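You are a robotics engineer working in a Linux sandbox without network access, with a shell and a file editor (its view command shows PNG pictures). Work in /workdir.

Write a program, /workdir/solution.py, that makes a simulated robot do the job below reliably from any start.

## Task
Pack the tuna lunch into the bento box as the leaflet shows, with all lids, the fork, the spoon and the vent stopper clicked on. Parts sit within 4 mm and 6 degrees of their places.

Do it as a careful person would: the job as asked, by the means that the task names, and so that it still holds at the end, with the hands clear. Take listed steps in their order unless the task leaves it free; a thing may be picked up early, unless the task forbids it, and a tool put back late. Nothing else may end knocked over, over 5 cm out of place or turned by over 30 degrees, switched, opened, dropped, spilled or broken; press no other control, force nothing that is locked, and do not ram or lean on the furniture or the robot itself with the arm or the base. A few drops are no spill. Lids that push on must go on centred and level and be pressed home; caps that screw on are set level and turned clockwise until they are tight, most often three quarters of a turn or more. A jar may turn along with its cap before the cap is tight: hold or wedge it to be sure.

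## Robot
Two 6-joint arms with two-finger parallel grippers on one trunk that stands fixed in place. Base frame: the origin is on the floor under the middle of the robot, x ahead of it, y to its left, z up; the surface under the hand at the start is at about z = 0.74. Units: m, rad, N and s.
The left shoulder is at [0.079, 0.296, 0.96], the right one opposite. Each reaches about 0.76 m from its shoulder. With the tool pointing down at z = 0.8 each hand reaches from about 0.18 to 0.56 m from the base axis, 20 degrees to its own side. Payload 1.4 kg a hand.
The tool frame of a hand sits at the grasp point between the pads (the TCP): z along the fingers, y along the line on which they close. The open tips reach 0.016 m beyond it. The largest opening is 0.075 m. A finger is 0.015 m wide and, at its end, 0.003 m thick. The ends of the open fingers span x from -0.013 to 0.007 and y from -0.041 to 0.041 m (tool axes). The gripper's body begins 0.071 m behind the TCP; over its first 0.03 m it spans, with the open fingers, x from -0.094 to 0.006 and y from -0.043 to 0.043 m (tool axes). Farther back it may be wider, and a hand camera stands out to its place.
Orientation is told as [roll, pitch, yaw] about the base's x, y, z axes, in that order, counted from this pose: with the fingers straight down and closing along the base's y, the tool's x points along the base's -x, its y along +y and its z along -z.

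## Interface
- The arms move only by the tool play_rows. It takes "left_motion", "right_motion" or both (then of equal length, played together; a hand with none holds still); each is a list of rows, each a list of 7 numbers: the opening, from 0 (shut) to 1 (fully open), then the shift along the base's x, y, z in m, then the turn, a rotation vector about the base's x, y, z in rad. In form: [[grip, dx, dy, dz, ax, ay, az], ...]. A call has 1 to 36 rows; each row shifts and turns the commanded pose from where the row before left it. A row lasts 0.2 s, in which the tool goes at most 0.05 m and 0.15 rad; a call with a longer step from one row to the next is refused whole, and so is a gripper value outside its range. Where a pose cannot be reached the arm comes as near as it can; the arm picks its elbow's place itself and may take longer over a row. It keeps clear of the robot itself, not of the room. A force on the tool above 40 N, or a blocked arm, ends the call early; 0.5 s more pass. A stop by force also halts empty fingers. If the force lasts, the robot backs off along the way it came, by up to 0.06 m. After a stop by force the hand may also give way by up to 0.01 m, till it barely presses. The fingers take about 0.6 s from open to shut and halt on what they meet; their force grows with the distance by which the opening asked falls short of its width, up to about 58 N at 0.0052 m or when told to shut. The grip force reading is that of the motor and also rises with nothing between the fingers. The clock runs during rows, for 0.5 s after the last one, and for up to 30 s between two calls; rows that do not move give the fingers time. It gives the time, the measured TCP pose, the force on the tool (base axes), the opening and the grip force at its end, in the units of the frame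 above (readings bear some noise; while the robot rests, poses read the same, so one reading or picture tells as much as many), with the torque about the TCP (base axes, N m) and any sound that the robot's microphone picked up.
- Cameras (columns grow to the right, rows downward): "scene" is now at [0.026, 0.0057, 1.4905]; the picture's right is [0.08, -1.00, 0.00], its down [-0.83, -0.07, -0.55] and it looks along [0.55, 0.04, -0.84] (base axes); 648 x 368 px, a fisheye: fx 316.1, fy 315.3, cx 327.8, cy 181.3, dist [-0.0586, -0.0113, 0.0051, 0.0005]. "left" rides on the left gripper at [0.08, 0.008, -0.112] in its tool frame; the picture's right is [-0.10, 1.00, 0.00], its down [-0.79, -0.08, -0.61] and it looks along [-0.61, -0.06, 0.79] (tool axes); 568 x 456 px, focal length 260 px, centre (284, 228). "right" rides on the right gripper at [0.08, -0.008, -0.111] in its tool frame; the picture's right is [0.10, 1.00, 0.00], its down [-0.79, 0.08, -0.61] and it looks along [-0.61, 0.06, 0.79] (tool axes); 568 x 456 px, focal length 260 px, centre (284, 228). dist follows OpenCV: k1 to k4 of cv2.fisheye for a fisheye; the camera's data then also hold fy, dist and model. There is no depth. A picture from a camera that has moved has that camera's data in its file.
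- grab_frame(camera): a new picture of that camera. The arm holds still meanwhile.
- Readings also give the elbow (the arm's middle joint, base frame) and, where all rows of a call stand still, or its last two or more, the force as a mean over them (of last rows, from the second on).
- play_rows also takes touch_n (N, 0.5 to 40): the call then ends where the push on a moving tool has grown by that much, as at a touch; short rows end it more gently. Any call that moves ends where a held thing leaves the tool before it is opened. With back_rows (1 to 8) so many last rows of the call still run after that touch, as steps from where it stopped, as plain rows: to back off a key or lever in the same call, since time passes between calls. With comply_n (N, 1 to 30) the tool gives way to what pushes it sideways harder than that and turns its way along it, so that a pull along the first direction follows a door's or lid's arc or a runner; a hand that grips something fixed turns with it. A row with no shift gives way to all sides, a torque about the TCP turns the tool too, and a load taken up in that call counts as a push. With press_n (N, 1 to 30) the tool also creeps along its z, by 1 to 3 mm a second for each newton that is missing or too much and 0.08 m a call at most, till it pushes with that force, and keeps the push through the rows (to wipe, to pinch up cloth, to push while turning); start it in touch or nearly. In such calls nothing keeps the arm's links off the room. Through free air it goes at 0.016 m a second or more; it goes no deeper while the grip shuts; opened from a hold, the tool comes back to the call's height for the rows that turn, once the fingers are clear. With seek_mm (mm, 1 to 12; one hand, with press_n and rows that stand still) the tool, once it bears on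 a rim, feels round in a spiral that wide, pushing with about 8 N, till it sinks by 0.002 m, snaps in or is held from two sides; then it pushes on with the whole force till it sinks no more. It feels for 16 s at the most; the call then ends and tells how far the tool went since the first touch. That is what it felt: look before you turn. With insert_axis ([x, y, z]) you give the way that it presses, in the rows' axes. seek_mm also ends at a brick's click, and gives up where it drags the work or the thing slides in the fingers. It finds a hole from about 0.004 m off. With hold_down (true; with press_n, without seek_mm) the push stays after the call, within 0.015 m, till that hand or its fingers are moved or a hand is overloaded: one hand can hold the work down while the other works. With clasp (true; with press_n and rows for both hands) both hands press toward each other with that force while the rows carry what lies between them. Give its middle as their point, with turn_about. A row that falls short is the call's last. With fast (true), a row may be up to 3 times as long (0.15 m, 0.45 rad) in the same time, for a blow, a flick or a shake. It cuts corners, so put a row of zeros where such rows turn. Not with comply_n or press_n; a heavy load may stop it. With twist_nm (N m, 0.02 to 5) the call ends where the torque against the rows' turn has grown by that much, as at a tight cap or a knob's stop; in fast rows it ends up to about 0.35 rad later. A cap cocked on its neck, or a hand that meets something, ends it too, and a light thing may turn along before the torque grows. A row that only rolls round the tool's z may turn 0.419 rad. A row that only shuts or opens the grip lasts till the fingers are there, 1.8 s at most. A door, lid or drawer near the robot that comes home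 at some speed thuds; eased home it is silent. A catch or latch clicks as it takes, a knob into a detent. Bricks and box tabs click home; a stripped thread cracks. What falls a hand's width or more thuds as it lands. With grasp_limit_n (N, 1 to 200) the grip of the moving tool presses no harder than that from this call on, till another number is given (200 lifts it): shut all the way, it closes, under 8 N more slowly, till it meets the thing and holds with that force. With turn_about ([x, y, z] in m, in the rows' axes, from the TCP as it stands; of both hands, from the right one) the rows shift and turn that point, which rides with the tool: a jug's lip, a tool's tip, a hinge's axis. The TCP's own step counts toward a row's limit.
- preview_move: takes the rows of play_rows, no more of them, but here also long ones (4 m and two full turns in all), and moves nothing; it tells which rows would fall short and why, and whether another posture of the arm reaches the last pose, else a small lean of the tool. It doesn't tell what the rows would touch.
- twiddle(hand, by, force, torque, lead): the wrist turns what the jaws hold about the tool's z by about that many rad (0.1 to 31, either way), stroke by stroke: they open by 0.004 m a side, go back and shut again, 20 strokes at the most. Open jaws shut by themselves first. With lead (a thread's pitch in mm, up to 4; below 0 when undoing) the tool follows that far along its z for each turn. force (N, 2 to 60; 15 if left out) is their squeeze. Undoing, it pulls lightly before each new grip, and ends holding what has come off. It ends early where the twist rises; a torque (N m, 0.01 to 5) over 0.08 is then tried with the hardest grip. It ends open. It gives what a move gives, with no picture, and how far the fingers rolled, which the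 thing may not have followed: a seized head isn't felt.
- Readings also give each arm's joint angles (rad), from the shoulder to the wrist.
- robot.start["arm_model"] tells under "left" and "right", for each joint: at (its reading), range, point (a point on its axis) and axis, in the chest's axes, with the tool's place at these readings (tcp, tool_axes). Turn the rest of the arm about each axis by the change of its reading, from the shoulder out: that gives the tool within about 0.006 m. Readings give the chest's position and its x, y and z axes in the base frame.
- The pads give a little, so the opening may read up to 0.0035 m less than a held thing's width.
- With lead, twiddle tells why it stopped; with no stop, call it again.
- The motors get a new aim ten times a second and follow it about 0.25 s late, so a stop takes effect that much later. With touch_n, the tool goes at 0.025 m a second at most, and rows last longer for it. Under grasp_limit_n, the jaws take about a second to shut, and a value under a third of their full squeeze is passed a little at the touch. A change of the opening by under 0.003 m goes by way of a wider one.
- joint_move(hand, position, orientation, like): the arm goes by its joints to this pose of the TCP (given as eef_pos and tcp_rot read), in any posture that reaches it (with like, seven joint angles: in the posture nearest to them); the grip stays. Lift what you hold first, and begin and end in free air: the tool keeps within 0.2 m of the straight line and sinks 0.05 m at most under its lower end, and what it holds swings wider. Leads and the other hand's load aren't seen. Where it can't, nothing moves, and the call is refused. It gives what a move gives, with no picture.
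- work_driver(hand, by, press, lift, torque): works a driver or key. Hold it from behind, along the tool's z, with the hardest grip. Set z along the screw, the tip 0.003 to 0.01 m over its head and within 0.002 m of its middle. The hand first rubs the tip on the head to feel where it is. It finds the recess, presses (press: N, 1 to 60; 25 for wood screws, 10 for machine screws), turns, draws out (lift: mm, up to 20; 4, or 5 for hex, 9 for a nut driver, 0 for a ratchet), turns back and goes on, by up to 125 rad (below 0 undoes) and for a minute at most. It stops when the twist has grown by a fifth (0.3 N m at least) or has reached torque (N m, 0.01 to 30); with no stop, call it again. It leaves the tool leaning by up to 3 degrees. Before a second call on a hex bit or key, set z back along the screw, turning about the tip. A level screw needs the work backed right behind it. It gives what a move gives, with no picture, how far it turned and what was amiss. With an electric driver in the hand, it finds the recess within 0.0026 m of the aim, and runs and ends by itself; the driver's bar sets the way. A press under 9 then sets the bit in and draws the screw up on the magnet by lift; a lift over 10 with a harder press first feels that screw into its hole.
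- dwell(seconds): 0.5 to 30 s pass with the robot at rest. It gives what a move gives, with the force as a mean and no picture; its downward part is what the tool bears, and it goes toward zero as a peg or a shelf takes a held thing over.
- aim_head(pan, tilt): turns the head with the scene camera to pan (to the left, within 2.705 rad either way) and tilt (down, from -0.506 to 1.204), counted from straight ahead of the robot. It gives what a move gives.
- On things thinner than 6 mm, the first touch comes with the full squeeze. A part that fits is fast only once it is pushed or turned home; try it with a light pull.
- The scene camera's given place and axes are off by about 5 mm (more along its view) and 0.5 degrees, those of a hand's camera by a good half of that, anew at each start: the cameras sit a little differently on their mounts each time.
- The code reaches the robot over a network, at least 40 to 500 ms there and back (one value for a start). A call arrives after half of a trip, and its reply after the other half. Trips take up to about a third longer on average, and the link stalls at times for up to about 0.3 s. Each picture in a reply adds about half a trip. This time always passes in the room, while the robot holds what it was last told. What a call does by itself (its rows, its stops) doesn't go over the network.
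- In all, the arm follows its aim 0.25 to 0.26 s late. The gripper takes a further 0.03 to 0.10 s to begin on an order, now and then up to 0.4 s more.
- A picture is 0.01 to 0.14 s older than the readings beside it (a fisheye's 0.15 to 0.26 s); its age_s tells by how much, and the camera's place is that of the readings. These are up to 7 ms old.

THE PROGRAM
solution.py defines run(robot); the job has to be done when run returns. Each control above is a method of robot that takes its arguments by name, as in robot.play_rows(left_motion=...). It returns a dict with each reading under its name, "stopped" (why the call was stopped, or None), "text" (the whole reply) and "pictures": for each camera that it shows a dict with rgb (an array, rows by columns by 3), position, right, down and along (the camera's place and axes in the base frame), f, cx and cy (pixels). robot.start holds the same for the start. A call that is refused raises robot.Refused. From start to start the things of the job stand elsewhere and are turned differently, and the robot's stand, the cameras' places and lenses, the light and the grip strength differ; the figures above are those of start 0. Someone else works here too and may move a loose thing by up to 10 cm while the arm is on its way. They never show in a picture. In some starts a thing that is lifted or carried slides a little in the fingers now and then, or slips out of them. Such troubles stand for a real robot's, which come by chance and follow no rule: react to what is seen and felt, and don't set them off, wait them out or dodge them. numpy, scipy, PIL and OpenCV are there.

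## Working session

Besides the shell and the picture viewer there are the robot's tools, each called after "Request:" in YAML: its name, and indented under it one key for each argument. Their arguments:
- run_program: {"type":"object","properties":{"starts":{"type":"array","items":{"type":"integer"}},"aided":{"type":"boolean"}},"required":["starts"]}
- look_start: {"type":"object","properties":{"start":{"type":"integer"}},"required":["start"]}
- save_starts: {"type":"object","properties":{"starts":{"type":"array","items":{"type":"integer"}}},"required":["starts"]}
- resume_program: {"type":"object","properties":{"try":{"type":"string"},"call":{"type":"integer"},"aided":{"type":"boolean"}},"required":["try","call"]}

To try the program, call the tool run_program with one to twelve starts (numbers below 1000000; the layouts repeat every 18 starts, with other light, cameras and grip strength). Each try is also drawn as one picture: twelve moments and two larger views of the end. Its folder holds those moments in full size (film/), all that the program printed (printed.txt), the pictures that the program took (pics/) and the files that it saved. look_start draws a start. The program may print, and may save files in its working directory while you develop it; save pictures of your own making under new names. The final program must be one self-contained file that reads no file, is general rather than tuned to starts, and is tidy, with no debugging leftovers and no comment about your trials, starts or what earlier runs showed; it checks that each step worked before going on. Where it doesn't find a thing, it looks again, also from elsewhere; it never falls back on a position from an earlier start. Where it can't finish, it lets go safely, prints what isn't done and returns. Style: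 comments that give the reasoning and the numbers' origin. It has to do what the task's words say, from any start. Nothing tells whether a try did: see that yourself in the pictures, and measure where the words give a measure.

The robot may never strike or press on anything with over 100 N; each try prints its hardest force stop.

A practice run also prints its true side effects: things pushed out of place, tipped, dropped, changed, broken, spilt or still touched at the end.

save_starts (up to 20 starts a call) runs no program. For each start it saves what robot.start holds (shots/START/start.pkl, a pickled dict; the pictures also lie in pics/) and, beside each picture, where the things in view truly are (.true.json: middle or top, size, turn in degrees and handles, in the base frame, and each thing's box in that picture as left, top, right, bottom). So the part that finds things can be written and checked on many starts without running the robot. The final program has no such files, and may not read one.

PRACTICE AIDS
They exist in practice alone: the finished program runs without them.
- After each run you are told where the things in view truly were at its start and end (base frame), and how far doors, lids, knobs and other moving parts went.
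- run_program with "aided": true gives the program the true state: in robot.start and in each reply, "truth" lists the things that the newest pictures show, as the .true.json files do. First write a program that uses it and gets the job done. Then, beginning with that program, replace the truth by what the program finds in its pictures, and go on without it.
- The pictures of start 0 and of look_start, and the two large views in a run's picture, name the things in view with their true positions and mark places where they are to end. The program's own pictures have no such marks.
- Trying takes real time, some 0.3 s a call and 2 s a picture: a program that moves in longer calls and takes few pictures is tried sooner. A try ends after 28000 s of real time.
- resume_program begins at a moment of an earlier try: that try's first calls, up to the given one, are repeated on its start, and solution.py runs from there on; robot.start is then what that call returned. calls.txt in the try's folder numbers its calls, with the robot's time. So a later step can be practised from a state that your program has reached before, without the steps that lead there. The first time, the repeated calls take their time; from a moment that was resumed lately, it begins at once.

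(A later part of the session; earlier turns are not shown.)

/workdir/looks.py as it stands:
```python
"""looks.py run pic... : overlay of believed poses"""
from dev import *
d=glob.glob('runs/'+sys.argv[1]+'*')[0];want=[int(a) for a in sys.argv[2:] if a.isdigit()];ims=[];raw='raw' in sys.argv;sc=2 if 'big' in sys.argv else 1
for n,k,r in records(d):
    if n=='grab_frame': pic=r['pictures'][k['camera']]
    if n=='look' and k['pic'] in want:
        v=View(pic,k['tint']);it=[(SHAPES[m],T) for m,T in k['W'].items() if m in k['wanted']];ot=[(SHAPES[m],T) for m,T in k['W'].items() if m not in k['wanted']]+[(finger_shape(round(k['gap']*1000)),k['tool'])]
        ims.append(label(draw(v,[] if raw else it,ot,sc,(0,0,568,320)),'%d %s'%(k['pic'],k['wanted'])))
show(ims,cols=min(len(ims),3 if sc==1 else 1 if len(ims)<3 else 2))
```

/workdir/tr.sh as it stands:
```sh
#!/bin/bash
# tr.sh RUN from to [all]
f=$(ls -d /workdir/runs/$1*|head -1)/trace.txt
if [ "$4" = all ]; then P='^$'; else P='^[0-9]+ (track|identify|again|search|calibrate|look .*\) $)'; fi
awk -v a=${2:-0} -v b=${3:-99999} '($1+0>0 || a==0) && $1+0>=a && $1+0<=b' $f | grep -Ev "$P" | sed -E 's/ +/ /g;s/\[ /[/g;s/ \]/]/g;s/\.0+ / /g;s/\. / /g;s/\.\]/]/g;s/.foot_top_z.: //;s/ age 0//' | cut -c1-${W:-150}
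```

```bash
cd /workdir && cat src/f_grasp.py src/g_plan.py
```

```text
# ---------------------------------------------------------------- the gripper's bulk, and the ways to hold each part

WIDEST = 75 * MM
# A finger, in mm of the tool frame: z, how far it flares toward -x there, and its thickness.
FINGER = ((16, -6, 3.1), (0, -22, 5.6), (-20, -39, 10.9), (-35, -62, 17), (-42, -94, 20), (-60, -94, 20))
# Body, motor, camera bracket and camera as ranges of x, y and z.
BULK = (((-94, 6), (-43, 43), (-101, -57)), ((-74, -14), (-30, 30), (-200, -101)),
        ((-14, 70), (-16, 16), (-135, -105)), ((64, 92), (-21, 21), (-130, -96)))


BODY = Shape(*[Solid(DARK, oblong(np.ptp(x) / 2, np.ptp(y) / 2, at=(np.mean(x), 0)), *z, weight=0) for x, y, z in BULK])


class Gripper:
    """Convex pieces that enclose the gripper at an opening given in mm."""

    def __init__(self, gap):
        pieces = [[(x, side * (gap / 2 + y), z) for z, flare, thick in pair for x in (5.3, flare) for y in (0, thick)]
                  for side in (-1, 1) for pair in itertools.pairwise(FINGER)]
        pieces = np.array(pieces + [list(itertools.product(*ranges)) for ranges in BULK]) * MM
        self.planes = np.float32([np.unique(np.round(ConvexHull(p).equations, 6), axis=0)[:6] for p in pieces])
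        self.corners = np.unique(pieces.reshape(-1, 3), axis=0)
        self.hull = self.corners[ConvexHull(self.corners).vertices]
        shares = np.linspace(0, 1, 5)[:, None]
        self.points = np.unique(np.vstack([p[i] + shares * (p[i ^ bit] - p[i]) for p in pieces
                                           for i in range(8) for bit in (1, 2, 4)]).round(5), axis=0)
        # The robot itself reckons with a gripper that is up to 6 mm wider on each side.
        self.swollen = self.points + np.outer(np.sign(self.points[:, 1]) * ramp(np.abs(self.points[:, 1]), 0.021, 0.04), [0, 0.006, 0])

    def distance(self, points):
        """About how far points, given in the tool frame, lie from the gripper."""
        planes = self.planes.reshape(-1, 4)
        outside = np.float32(points) @ planes[:, :3].T + planes[:, 3]
        return outside.reshape(*outside.shape[:-1], len(self.planes), 6).max(-1).min(-1)

    def clearance(self, tool, things):
        """The least distance to any of these (shape, pose), counted up to 20 mm."""
        least, middle = 0.02, apply(tool, [0, 0, -0.07])
        for shape, T in things:
            if norm(apply(T, shape.middle) - middle) < shape.radius + 0.16:
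                points = apply(inv(tool) @ T, shape.edges[:, :3])
                points = points[(points[:, 2] < 0.03) & (np.abs(points[:, 1]) < 0.075) & (np.abs(points[:, 0]) < 0.11)]
                least = min(least, self.distance(points).min(initial=1))
                points = apply(inv(T) @ tool, self.points)
                points = points[((points > shape.low - 0.01) & (points < shape.high + 0.01)).all(1)]
                least = min(least, shape.distance(points).min() if len(points) else 1)
        return least


@functools.lru_cache(maxsize=64)
def _gripper(gap):
    return Gripper(gap)


def gripper(gap):
    return _gripper(round(min(gap, WIDEST) / MM))


def room_clearance(points):
    """Distance from the robot's platform (its front at x = 0.167, its top at z = 0.89), the arms' feet and the wall."""
    x, y, z = np.moveaxis(points, -1, 0)
    platform = np.maximum(np.maximum(x - 0.167, z - 0.893), np.abs(y) - 0.41)
    feet = np.maximum(np.hypot(x - 0.079, np.abs(y) - 0.296) - 0.05, z - 1.0)
    return np.minimum(np.minimum(platform, feet), y - WALL)


BODY_MARGIN = 2.5 * MM


def body_room(belief, hand, tool, points):
    """How far points that ride on the tool are from the robot's body: truly, and by the readings, as the robot judges it."""
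    return min(room_clearance(apply(T, points)).min() for T in (tool, belief.reading_for(hand, tool)))


# For each part: its width between the fingers; places along it to take it by; heights of the
# fingertips above its bottom, the firmest first (all in mm); and the squeeze in N.
Hold = collections.namedtuple("Hold", "width places tips force")
HOLDS = {"long divider": Hold(3, (0, -35, 60, -70, 85, -105, 110), (28, 37), 50),
         "short divider": Hold(3, (0, -20, 20, -36, 36), (28, 38), 50),
         "ice pack": Hold(54, (0, -12, 12), (4, 7.5), 30),
         "tub": Hold(54, (0, -12, 12), (12, 19), 25),
         "tub lid": Hold(58.8, (0, -12, 12), (2, 3.5), 40),
         **{pot: Hold(39.4, (0,), (19, 25, 31), 25) for pot in POTS},
         **{pot + " lid": Hold(45.5, (0,), (2, 3.5), 40) for pot in POTS},
         "crackers": Hold(50, (0,), (22, 30), 20),
         "lid": Hold(13.6, (0, -15, 15), (15, 22), 50),
         "spoon": Hold(12, (-21, -12, -30), (0, 1.5), 45),
         "fork": Hold(12, (-21, -12, -30), (0, 1.5), 45),
         "stopper": Hold(15.6, (0,), (7, 9), 35)}
STUBBY = (*POTS, "crackers", "stopper")  # these can lie on their sides
PAD = np.array([0, 0, 12 * MM])  # the middle of the fingertips' pads


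def grasp_width(name, grasp):
    return SHAPES[name].high[2] if abs(grasp[2, 1]) > 0.7 else HOLDS[name].width * MM


def from_above(name, hold, leans, lie=np.eye(4)):
    """Tool poses in the frame of a part that lies at `lie`, closing along y, and what speaks against each of them.

    Of grasps that the part's symmetry turns into each other only one is listed.
    """
    fingers, found = gripper(hold.width * MM + 2 * MM), []
    tips = fingers.corners[fingers.corners[:, 2] >= 0]
    for yaw in (0, np.pi) if turns_of(name) == 1 or name in DIVIDERS else (0,):
        for place, (k, tip), lean in itertools.product(hold.places, enumerate(hold.tips), leans):
            T = hand_pose((place * MM, 0, 0), yaw, lean * DEG) @ flat(*-PAD)
            T = inv(lie) @ shifted(T, UP * (tip * MM - apply(T, tips)[:, 2].min()))
            # The fingers are to miss ribs and the like also if they land 10 mm off.
            if fingers.clearance(T, [(SHAPES[name], flat(x * 5 * MM)) for x in range(-2, 3) if not x or name in DIVIDERS]) > 0.2 * MM:
                found.append((T, 0.3 * k + abs(place - hold.places[0]) / (150 if name in DIVIDERS else 50)
                              + 0.6 * (lean * DEG) ** 2 + 0.1 * abs(lean * DEG)))
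    return found


@functools.lru_cache(maxsize=2)
def grasps(name):
    hold = HOLDS[name]
    # Near the robot's body only a narrow range of backward leans fits into the box, so these are finer.
    found = from_above(name, hold, range(-30, 91, 15) if name in DIVIDERS else [*range(-30, 0, 5), *range(0, 71, 10)])
    if name in STUBBY:
        # To be stood up again, a thing that has fallen over is taken across its axis from any side.
        for lean, back in itertools.product([*range(-180, -30, 10), *range(80, 180, 10)], (0, 2.5 * MM)):
            found.append((hand_pose((0, 0, (hold.tips[0] + 3.5) * MM), 0, lean * DEG) @ flat(*-PAD - UP * back), 0.8 + 100 * back))
    return [np.array(column) for column in zip(*found)]


def rescue_grasps(name):
    """Grasps for a divider that lies flat, across its edges, and for any other part that lies upside down."""
    hold, height = HOLDS[name], SHAPES[name].high[2]
    if name in DIVIDERS:
        hold = hold._replace(width=height / MM, tips=(0,))
        found = [grasp for s in (-1, 1) for grasp in from_above(
            name, hold, (0, -10, 10), pose(turn([s * np.pi / 2, 0, 0]), (0, s * height / 2, 1.5 * MM)))]
    else:
        if turns_of(name) < 4:  # both hands close the same way, so each keeps to one end
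            hold = hold._replace(places=(hold.places[0] - 25, hold.places[0] + 25))
        found = from_above(name, hold, range(-30, 51, 10), pose(turn([np.pi, 0, 0]), UP * height))
    return [np.array(column) for column in zip(*found)]


def hands_in_way(name, firsts, seconds):
    """For each two grasps, what speaks against holding a part by both at once; infinity if the hands come within 12 mm."""

    def gaps(ones, others):
        hand, points = gripper(grasp_width(name, ones[0]) + 0.017), gripper(grasp_width(name, others[0]) + 0.017).points
        points = points[points[:, 1] >= 0] if ones is others else points  # both are symmetric about the plate then
        return np.array([hand.distance(points @ (inv(T) @ others)[:, :3, :3].transpose(0, 2, 1)
                                       + (inv(T) @ others)[:, None, :3, 3]).min(1) for T in ones])

    gap = gaps(firsts, seconds)
    gap = np.minimum(gap, (gap if firsts is seconds else gaps(seconds, firsts)).T)
    return np.float32(np.where(gap > 0.012, 1.3 * np.clip(1 - gap / 0.045, 0, 1), np.inf))


@functools.lru_cache(maxsize=2)
def shared_holds(name):
    poses = grasps(name)[0]
    return hands_in_way(name, poses, poses)


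# ---------------------------------------------------------------- planning the way of one part to its seat

FROM, SEAT, PUT_DOWN, HAND_OVER, DRAG = range(5)
Leg = collections.namedtuple("Leg", "hand grasp kind pose opening short")


class Route:
    """Finds the best grasps to take a part to its seat.

    One hand often can't do it alone, as the wrist's roll and the reach are limited. The part is
    then put down on a bare spot and taken anew; dividers, which can't stand, change hands in the
    air. Reach is worked out for all stops at once, collisions only for ways that look best.
    """

    STOPOVER = 1.6  # the cost of one more grasp; a lean of 45 degrees costs about 0.45

    def __init__(self, belief, ground, name, shunned=()):
        self.belief, self.ground, self.name, self.shunned = belief, ground, name, shunned
        self.shape, self.width, self.seat = SHAPES[name], HOLDS[name].width * MM, SEATS[name]
        self.things = [(SHAPES[n], belief.pose(n)) for n in belief.parent if n != name]
        self.now = belief.pose(name)
        self.holder = belief.parent[name] if belief.parent[name] in HANDS else None
        self.grasps, self.doubts = grasps(name)
        self.regular = len(self.grasps)  # those that follow serve for the first leg only
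        if self.holder:
            self.grasps = np.r_[self.grasps, [inv(self.now) @ belief.pose(self.holder)]]
            self.doubts = np.r_[self.doubts, 0]
        self.spins = [flat(yaw=2 * np.pi * k / self.seat.turns) for k in range(self.seat.turns)]
        goal = belief.pose(self.seat.base) @ self.seat.pose
        self.begin, self.end = [(kind, [(T @ spin, 0.0) for spin in self.spins]) for kind, T in ((FROM, self.now), (SEAT, goal))]

    def direct(self):
        """The legs of a way with one grasp, if it is so good that no stopover could better it."""
        cost, legs = self._best([self.begin, self.end])
        return legs if cost < self.STOPOVER + 0.6 else None

    def find(self):
        """The legs of the best way from the pick (unless it is held) to the seat, or at least to a better place."""
        stops = [self.end, *self._stopovers(tilt_of(self.now) > 50 * DEG and self.name in STUBBY)]
        cost, legs = self._best([self.begin, *stops])
        if self.holder:
            legs = legs or self.down()
        elif legs is None:
            cost, legs = self._best([(FROM, self._askew()), *stops])
        if cost > 4 * self.STOPOVER and not self.holder and (places := self._drags()):
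            cost, legs = min((cost, legs), self._best([(DRAG, places), *stops]), key=lambda found: found[0])
        trace("cost", cost)
        if legs is None and self.name not in ("lid", "stopper") and (self.holder or tilt_of(self.now) > 50 * DEG):
            legs = self._rescue(stops)
        return legs

    def down(self):
        """The best leg by which the part in hand can be put down anywhere, in a list; or None."""
        places = [place for kind, variants in self._stopovers(True) for place in variants if kind == PUT_DOWN]
        return self._best([(FROM, [(self.now, 0.0)]), (PUT_DOWN, places)])[1] if places else None

    def _rescue(self, stops):
        """One hand lifts an overturned part as it lies and holds it out; the other takes it from its top."""
        if not self.holder:
            self.grasps, self.doubts = map(np.concatenate, zip(grasps(self.name), rescue_grasps(self.name)))
        if self.seat.turns >= 4:  # the fingers of the two hands cross
            self.grasps[:self.regular] = flat(yaw=np.pi / 2) @ self.grasps[:self.regular]
        eighths = np.arange(8) * np.pi / 4
        held_out = [(HAND_OVER, [(flat(x, 0, TABLE + 0.19, yaw) @ pose(turn([0, tilt, 0])) @ flat(yaw=roll), 0.0)])
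                    for x in (0.32, 0.42) for yaw in eighths for tilt in eighths[1:4] for roll in eighths]
        if self.name not in DIVIDERS:
            stops = [(PUT_DOWN, [place for _, variants in stops[1:] for place in variants if tilt_of(place[0]) < DEG][::5])]
        return self._best([self.begin, *stops, *held_out])[1] if stops[0][1] else None

    def _drags(self):
        """Places to which a low part can be drawn along with a fingertip, if the fingers have no room where it lies."""
        if self.shape.high[2] > 0.02 or self.name == "stopper" or tilt_of(self.now) > 25 * DEG or self.now[2, 3] > TABLE + 0.02:
            return []
        free, places = self.ground.free_spots(self.things, (self.shape, self.now)), []
        outline = apply(self.now, self.shape.edges[::3, :3])
        at_first = self.ground.at(free, outline)
        for angle, distance in itertools.product(np.arange(16) * np.pi / 8, (0.015, 0.03, 0.045, 0.06)):
            shift = distance * np.array([np.cos(angle), np.sin(angle), 0])
            room = np.array([self.ground.at(free, outline + shift * share) for share in np.linspace(0, 1, 7)[1:]])
            T = flat(*(self.now[:2, 3] + shift[:2]), self.ground.height(self.now[:3, 3] + shift), yaw_of(self.now))
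            if room[-1].min() > 0.004 and (room >= np.minimum(at_first.min(), 0.003)).all() and T[2, 3] < self.now[2, 3] + 0.008:
                places += [(T @ spin, 1.5 + 10 * distance + np.exp(-room[-1].min() / 0.012)) for spin in self.spins]
        return places

    def _askew(self):
        """At the edge of the reach the fingers may come in turned; the part falls into line as they shut."""
        about = apply(self.now, self.shape.middle)
        axis = self.now[:3, 0 if self.name in DIVIDERS else 2]
        return [(twist(np.r_[0, 0, 0, axis * angle * DEG], about) @ self.now @ spin, abs(angle) / 10)
                for angle in range(-30, 31, 5) for spin in self.spins]

    def _stopovers(self, leaning):
        """Where the part can be left between two grasps. With `leaning` it may be let go before it is quite level."""
        yaws, name = np.arange(24) * np.pi / 12, self.name
        if name in DIVIDERS:
            return [(HAND_OVER, [(flat(x, y, TABLE + 0.16, yaw), 0.0)])
                    for x in (0.3, 0.38, 0.46) for y in (-0.08, 0.0, 0.08) for yaw in yaws]
        if name == "lid":  # it is too large for the table, but lies well across the box's rim
            box = self.belief.pose("box")
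            return [(PUT_DOWN, [(box @ flat(0, 0, SHAPES["box"].high[2], yaw), 0.2 * abs(np.cos(yaw)))])
                    for yaw in yaws if abs(np.sin(yaw)) > 0.4]
        ways = [[(stance(name), 0.0)]]
        if leaning:  # by about half the angle at which it would topple
            lean = (12 if name == "stopper" else 25 if self.shape.high[2] > 0.02 else 40) * DEG
            ways[0] += [(stance(name, s * lean * k / 2), 0.3 * k) for s in (-1, 1) for k in (1, 2)]
            if name == "stopper":  # it alone may also be laid on its side
                ways += [[(stance(name, np.pi / 2 + a * DEG), abs(a) / 20) for a in (-10, 0, 10)]] * 24
        free, stops = self.ground.free_spots(self.things), []
        outline = self.shape.solids[0].edges[::3, :3] if len(self.shape.solids) == 1 else self.shape.corners
        outline, spots = np.vstack([outline * share for share in (1, 0.7, 0.35)]), self._spots(free)
        for k, way in enumerate(ways):
            for yaw in yaws[:24 // self.seat.turns] if k == 0 else yaws[k - 1:k]:
                rooms = self.ground.at(free, spots[:, None] + apply(flat(yaw=yaw), outline)).min(1)
                for i in np.flatnonzero(rooms > 0.005)[:8 if name == "stopper" else 24]:
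                    stops.append((PUT_DOWN, [(flat(*spots[i], yaw) @ spin @ lie, cost + 0.5 * np.exp(-rooms[i] / 0.012))
                                             for spin in (self.spins[:1] if k else self.spins) for lie, cost in way]))
        return stops

    def _spots(self, free):
        """The roomiest point of each 45 mm square, nearest first to where the part has to pass."""
        spots, size = [], 15
        for i, j in itertools.product(range(30, 150, size), range(130, 470, size)):
            cell = np.unravel_index(np.argmax(np.minimum(free[i:i + size, j:j + size], 0.08)), (size, size))
            if free[i + cell[0], j + cell[1]] > self.width / 2 + 0.005:
                spot = self.ground.points[i + cell[0], j + cell[1]]
                spots.append(np.r_[spot[:2], self.ground.height(spot)])
        side = 0.0 if self.name not in ("spoon", "fork", "stopper") else 0.2
        return np.reshape(sorted(spots, key=lambda p: norm((p[:2] - [0.3, side]) * [0.7, 1])), (-1, 3))

    def _reach_costs(self, hand, poses, kinds):
        """Costs (grasps x poses) from the joints' room and the tilt, infinite where it plainly can't be done."""
        tools = poses[None] @ self.grasps[:, None]
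        costs = np.full(tools.shape[:2], np.inf, np.float32)
        k = np.nonzero(tools[..., 2, 2] < 0.1)
        for lift in (0.0, 1.0):
            raised = tools[k]
            raised[:, 2, 3] += lift * np.array([0.03, self.seat.entry + 0.015, 0.02, 0.0, 0.03])[kinds[k[1]]]
            q, room = self.belief.reach(hand, raised)
            # With the elbow bent by under 15 degrees, its friction reads as 40 N on the tool and stops the arm.
            strain = 0.7 * np.exp(-room / 0.1) + 1.5 * ramp(q[:, 2], 23 * DEG, 12 * DEG)
            strain += (kinds[k[1]] == SEAT) * 2 * ramp(q[:, 2], 29 * DEG, 17 * DEG)  # 15 mm to spare, should the box shift
            costs[k] = np.where(room > 0.025, np.maximum(strain, costs[k] if lift else 0), np.inf)
            k = tuple(index[room > 0.025] for index in k)
        tools = tools[k]
        hull = gripper(self.width + 0.008).hull @ tools[:, :3, :3].transpose(0, 2, 1) + tools[:, None, :3, 3]
        near = room_clearance(hull).min(1)
        costs[k] += np.where((hull[..., 2].min(1) > TABLE - 0.003) & (near > BODY_MARGIN),
                             np.clip(1 - near / 0.03, 0, 1) + 0.3 * np.abs(tools[:, 2, 1]), np.inf)
        # A hand that leans far ahead sees its seat edge-on, and its wrist gives way sideways at a touch.
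        costs[k] += (kinds[k[1]] == SEAT) * (2.4 if self.seat.clicks else 1.2) * ramp(-tools[:, 2, 0], 0.35, 0.87)
        # At a handover each wrist stays on its own side.
        aside = (tools[:, 1, 3] - 0.15 * tools[:, 1, 2] - poses[k[1], 1, 3]) * (1 if hand == "left" else -1)
        costs[k] += (kinds[k[1]] == HAND_OVER) * 3 * ramp(aside, 0.1, -0.02)
        for other, tool, cost in self.shunned:  # tries that went wrong
            if other == hand:
                costs[k] += cost * (np.abs(tools - tool)[:, :3, :3].max((1, 2)) < 0.45) * (
                    norm((tools - tool)[:, :3, 3]) < 0.03)
        return costs

    def _collision_cost(self, hand, grasp, T, kind):
        """What the surroundings add to a stop's cost; how wide the fingers may open; how far above it to let go."""
        tool, width = T @ self.grasps[grasp], grasp_width(self.name, self.grasps[grasp])
        if kind == HAND_OVER:
            return 0.0, width + (0.027 if self.name in DIVIDERS else 0.017), 0
        reading = self.belief.reading_for(hand, tool)
        if self.belief.kinematics[hand].angles(reading)[1] < 0.017:
            return np.inf, 0, 0
        itself = [(self.shape, self.now if kind == FROM else T)]
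        # Where the hand has no room, a part may be let go when it is half way down its guides.
        lifts = np.array([0, 0.25, 0.5]) * self.seat.entry if kind == SEAT and not self.seat.clicks else (0,)
        best = np.inf, 0, 0
        margins = (2.5, 1.5) if kind == SEAT else (16, 12, 9) if self.name in DIVIDERS else (9, 6, 4)
        for lift, margin in itertools.product(lifts, np.array(margins) * MM):
            opening, raised = min(width + 2 * margin, WIDEST), shifted(tool, UP * lift)
            hand_shape = gripper(opening)
            if min(room_clearance(apply(P, hand_shape.swollen)).min() for P in (tool, reading)) < BODY_MARGIN:
                continue
            corners = apply(raised, hand_shape.corners)
            above = corners[:, 2] - self.ground.height(corners)
            tips = hand_shape.corners[:, 2] > 0.01
            if kind != SEAT:
                # Where the part itself lies, the map may not know the height.
                above = np.minimum(above, corners[:, 2] - apply(T, self.shape.corners)[:, 2].min() + 0.002 + tips * 0.002)
            # The fingertips may seem to be up to 3 mm too low, as they feel their way down.
            gap = min(hand_shape.clearance(raised, self.things), (above + tips * 0.006).min(), above.min() * 3 + 0.0095)
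            own = hand_shape.clearance(tool, itself) if kind == FROM else margin
            if gap > 0.5 * MM and own > 1.5 * MM:
                cost = np.clip(1 - gap / 0.008, 0, 1) ** 2 + 40 * lift + ramp(above.min(), 0.0005, -0.003) + np.clip(
                    1 - min(own, margin) / (2.5 * MM if kind == SEAT else 8 * MM), 0, 1)
                best = min(best, (cost, opening, lift))
                if gap > 0.005:
                    break
        return best

    def _best(self, stops):
        kinds = np.array([kind for kind, _ in stops])
        first = np.cumsum([0] + [len(variants) for _, variants in stops])
        poses = np.array([T for _, variants in stops for T, _ in variants])
        extra = np.float32([cost for _, variants in stops for _, cost in variants])
        costs = np.array([self._reach_costs(hand, poses, np.repeat(kinds, np.diff(first))) for hand in HANDS])
        costs += extra + np.float32(self.doubts)[:, None] / 2
        if self.holder:
            costs[:, :, :first[1]] = np.inf
            costs[1 - HANDS.index(self.holder), -1] = np.inf
        best = np.minimum.reduceat(costs, first[:-1], axis=2)
        pairs, openings = self._pairs() if HAND_OVER in kinds else None, {}
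        found = np.inf, None
            cost, path = self._cheapest(best, kinds, pairs)
            if found[0] <= cost + 0.005 * tries:  # the longer it takes, the less it has to be the very best way
                break
            path = [(h, g, n, first[n] + np.argmin(costs[h, g, first[n]:first[n + 1]])) for h, g, n in path]
            for h, g, n, m in set(path) - set(openings):
                more, *openings[h, g, n, m] = self._collision_cost(HANDS[h], g, poses[m], kinds[n])
                costs[h, g, m] += more
                best[h, g, n], cost = costs[h, g, first[n]:first[n + 1]].min(), cost + more
            if cost < found[0]:
                found = cost, [Leg(HANDS[h], self.grasps[g], kinds[n], poses[m], *openings[h, g, n, m]) for h, g, n, m in path]
        return found

    def _pairs(self):
        """What a change from each grasp to each regular one costs at a handover."""
        pairs = np.full((len(self.grasps), self.regular), np.inf, np.float32)
        if self.name in DIVIDERS:
            pairs[:self.regular] = shared_holds(self.name)
        if len(self.grasps) > self.regular:
            pairs[self.regular:] = hands_in_way(self.name, self.grasps[self.regular:], self.grasps[:self.regular])
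        return pairs

    def _cheapest(self, best, kinds, pairs):
        """Shortest path over (hand, grasp, stop). values[k]: the cost to finish with k more grasps."""
        values, onward = [best[:, :, SEAT]], []
        for _ in range(3 if len(kinds) > 2 else 0):
            taken = best[:, :self.regular, 2:] + values[-1][:, :self.regular, None]
            if pairs is None:
                rest = np.broadcast_to(taken.min((0, 1)), best[:, :, 2:].shape)
            else:
                rest = np.array([(pairs[:, live, None] + taken[1 - h, live]).min(1, initial=np.inf) for h in (0, 1)
                                 for live in [np.flatnonzero(np.isfinite(taken[1 - h]).any(1))]])
            onward.append((taken, best[:, :, 2:] + rest + self.STOPOVER))
            values.append(onward[-1][1].min(2))
        begin = best[:, :, FROM].copy()
        if self.holder:
            begin[HANDS.index(self.holder), -1] = 0
        totals = np.array(values) + begin
        if np.isinf(totals.min()):
            return np.inf, None
        level, h, g = np.unravel_index(np.argmin(totals), totals.shape)
        path = [] if self.holder else [(h, g, FROM)]
        for taken, given in onward[:level][::-1]:
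            n = np.argmin(given[h, g])
            path.append((h, g, n + 2))
            if pairs is None:
                h, g = np.unravel_index(np.argmin(taken[:, :, n]), taken.shape[:2])
            else:
                h, g = 1 - h, np.argmin(pairs[g] + taken[1 - h, :, n])
            path.append((h, g, n + 2))
        return totals.min(), path + [(h, g, SEAT)]
```

```bash
cd /workdir && export OMP_NUM_THREADS=1 OPENBLAS_NUM_THREADS=1 && W=130 ./tr.sh 020_start74 626 1186 all | grep -E "truth|TROUBLE|track lid|again lid" | awk 'NR<22 || NR>48' | head -50; python looks.py 020_start74 112 113 $(grep -E "^629 look" runs/020_start74/trace.txt | awk '{print $5}')
```

```text
629 track lid 0.027 1.113 0.321
629 again lid 0.354 1.169 False
641 truth spoon [-54.2 55.3 74] yaw 0 {'tilt': 0, [0.81, 0.818]} box (0.535 0.053 0.771) -80.000
659 truth spoon [-54.2 55.3 74] yaw 0 {'tilt': 0, [0.81, 0.818]} box (0.535 0.053 0.771) -80.000
669 track lid 0.359 1.002 0.561
669 again lid 0.359 1.002 False
680 truth spoon [-54.2 55.3 74] yaw 4 {'tilt': 0, [0.81, 0.818]} box (0.535 0.053 0.771) -80.000
694 truth spoon [-54.2 55.3 74] yaw 3 {'tilt': 0, [0.81, 0.818]} box (0.535 0.053 0.771) -80.000
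704 track lid 0.325 1.035 1.416
704 again lid 0.368 1.023 False
719 truth spoon [-65.2 56.2 74] yaw -2 {'tilt': 4, [0.805, 0.822]} box (0.535 0.053 0.771) -80.000
738 truth spoon [-66.4 55.4 74] yaw -2 {'tilt': 4, [0.805, 0.822]} box (0.536 0.053 0.771) -80.000
749 track lid 0.361 1.032 1.027
749 again lid 0.361 1.032 False
764 truth spoon [-64.3 56 74] yaw 0 {'tilt': 4, [0.805, 0.822]} box (0.536 0.054 0.771) -80.000
783 truth spoon [-64.3 56 74] yaw 0 {'tilt': 4, [0.805, 0.822]} box (0.536 0.054 0.771) -80.000
794 track lid 0.352 1.039 0.642
794 again lid 0.352 1.039 False
808 truth spoon [-63.4 54.8 74] yaw -1 {'tilt': 4, [0.805, 0.822]} box (0.536 0.054 0.771) -80.000
826 truth spoon [-63.3 55.8 74] yaw -1 {'tilt': 4, [0.805, 0.822]} box (0.536 0.054 0.771) -80.000
835 track lid 0.346 1.043 0.203
1076 TROUBLE spoon it has gone from its place
1078 truth spoon [-62.9 57.8 76] yaw 0 {'tilt': 86, [0.796, 0.837]} box (0.536 0.053 0.771) -80.000
1084 TROUBLE spoon it has gone from its place
1086 truth spoon [-62.9 57.8 76] yaw 0 {'tilt': 86, [0.796, 0.837]} box (0.536 0.053 0.771) -80.000
1092 TROUBLE spoon it has gone from its place
1094 truth spoon [-62.9 57.8 76] yaw 0 {'tilt': 86, [0.796, 0.837]} box (0.536 0.053 0.771) -80.000
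1098 TROUBLE spoon it has gone from its place
1100 truth spoon [-62.9 57.8 76] yaw 0 {'tilt': 86, [0.796, 0.837]} box (0.536 0.053 0.771) -80.000
1106 TROUBLE spoon it has gone from its place
1108 truth spoon [-62.9 57.8 76] yaw 0 {'tilt': 86, [0.796, 0.837]} box (0.536 0.053 0.771) -80.000
1114 TROUBLE spoon it has gone from its place
1125 track lid 0.270 1.199 4.430
1125 again lid 0.273 1.199 False
1146 TROUBLE fork its seat can't be seen
1148 track lid 0.284 1.173 1.978
1148 again lid 0.284 1.178 False
1169 TROUBLE fork its seat can't be seen
1171 track lid 0.279 1.189 2.041
1171 again lid 0.281 1.193 False
```

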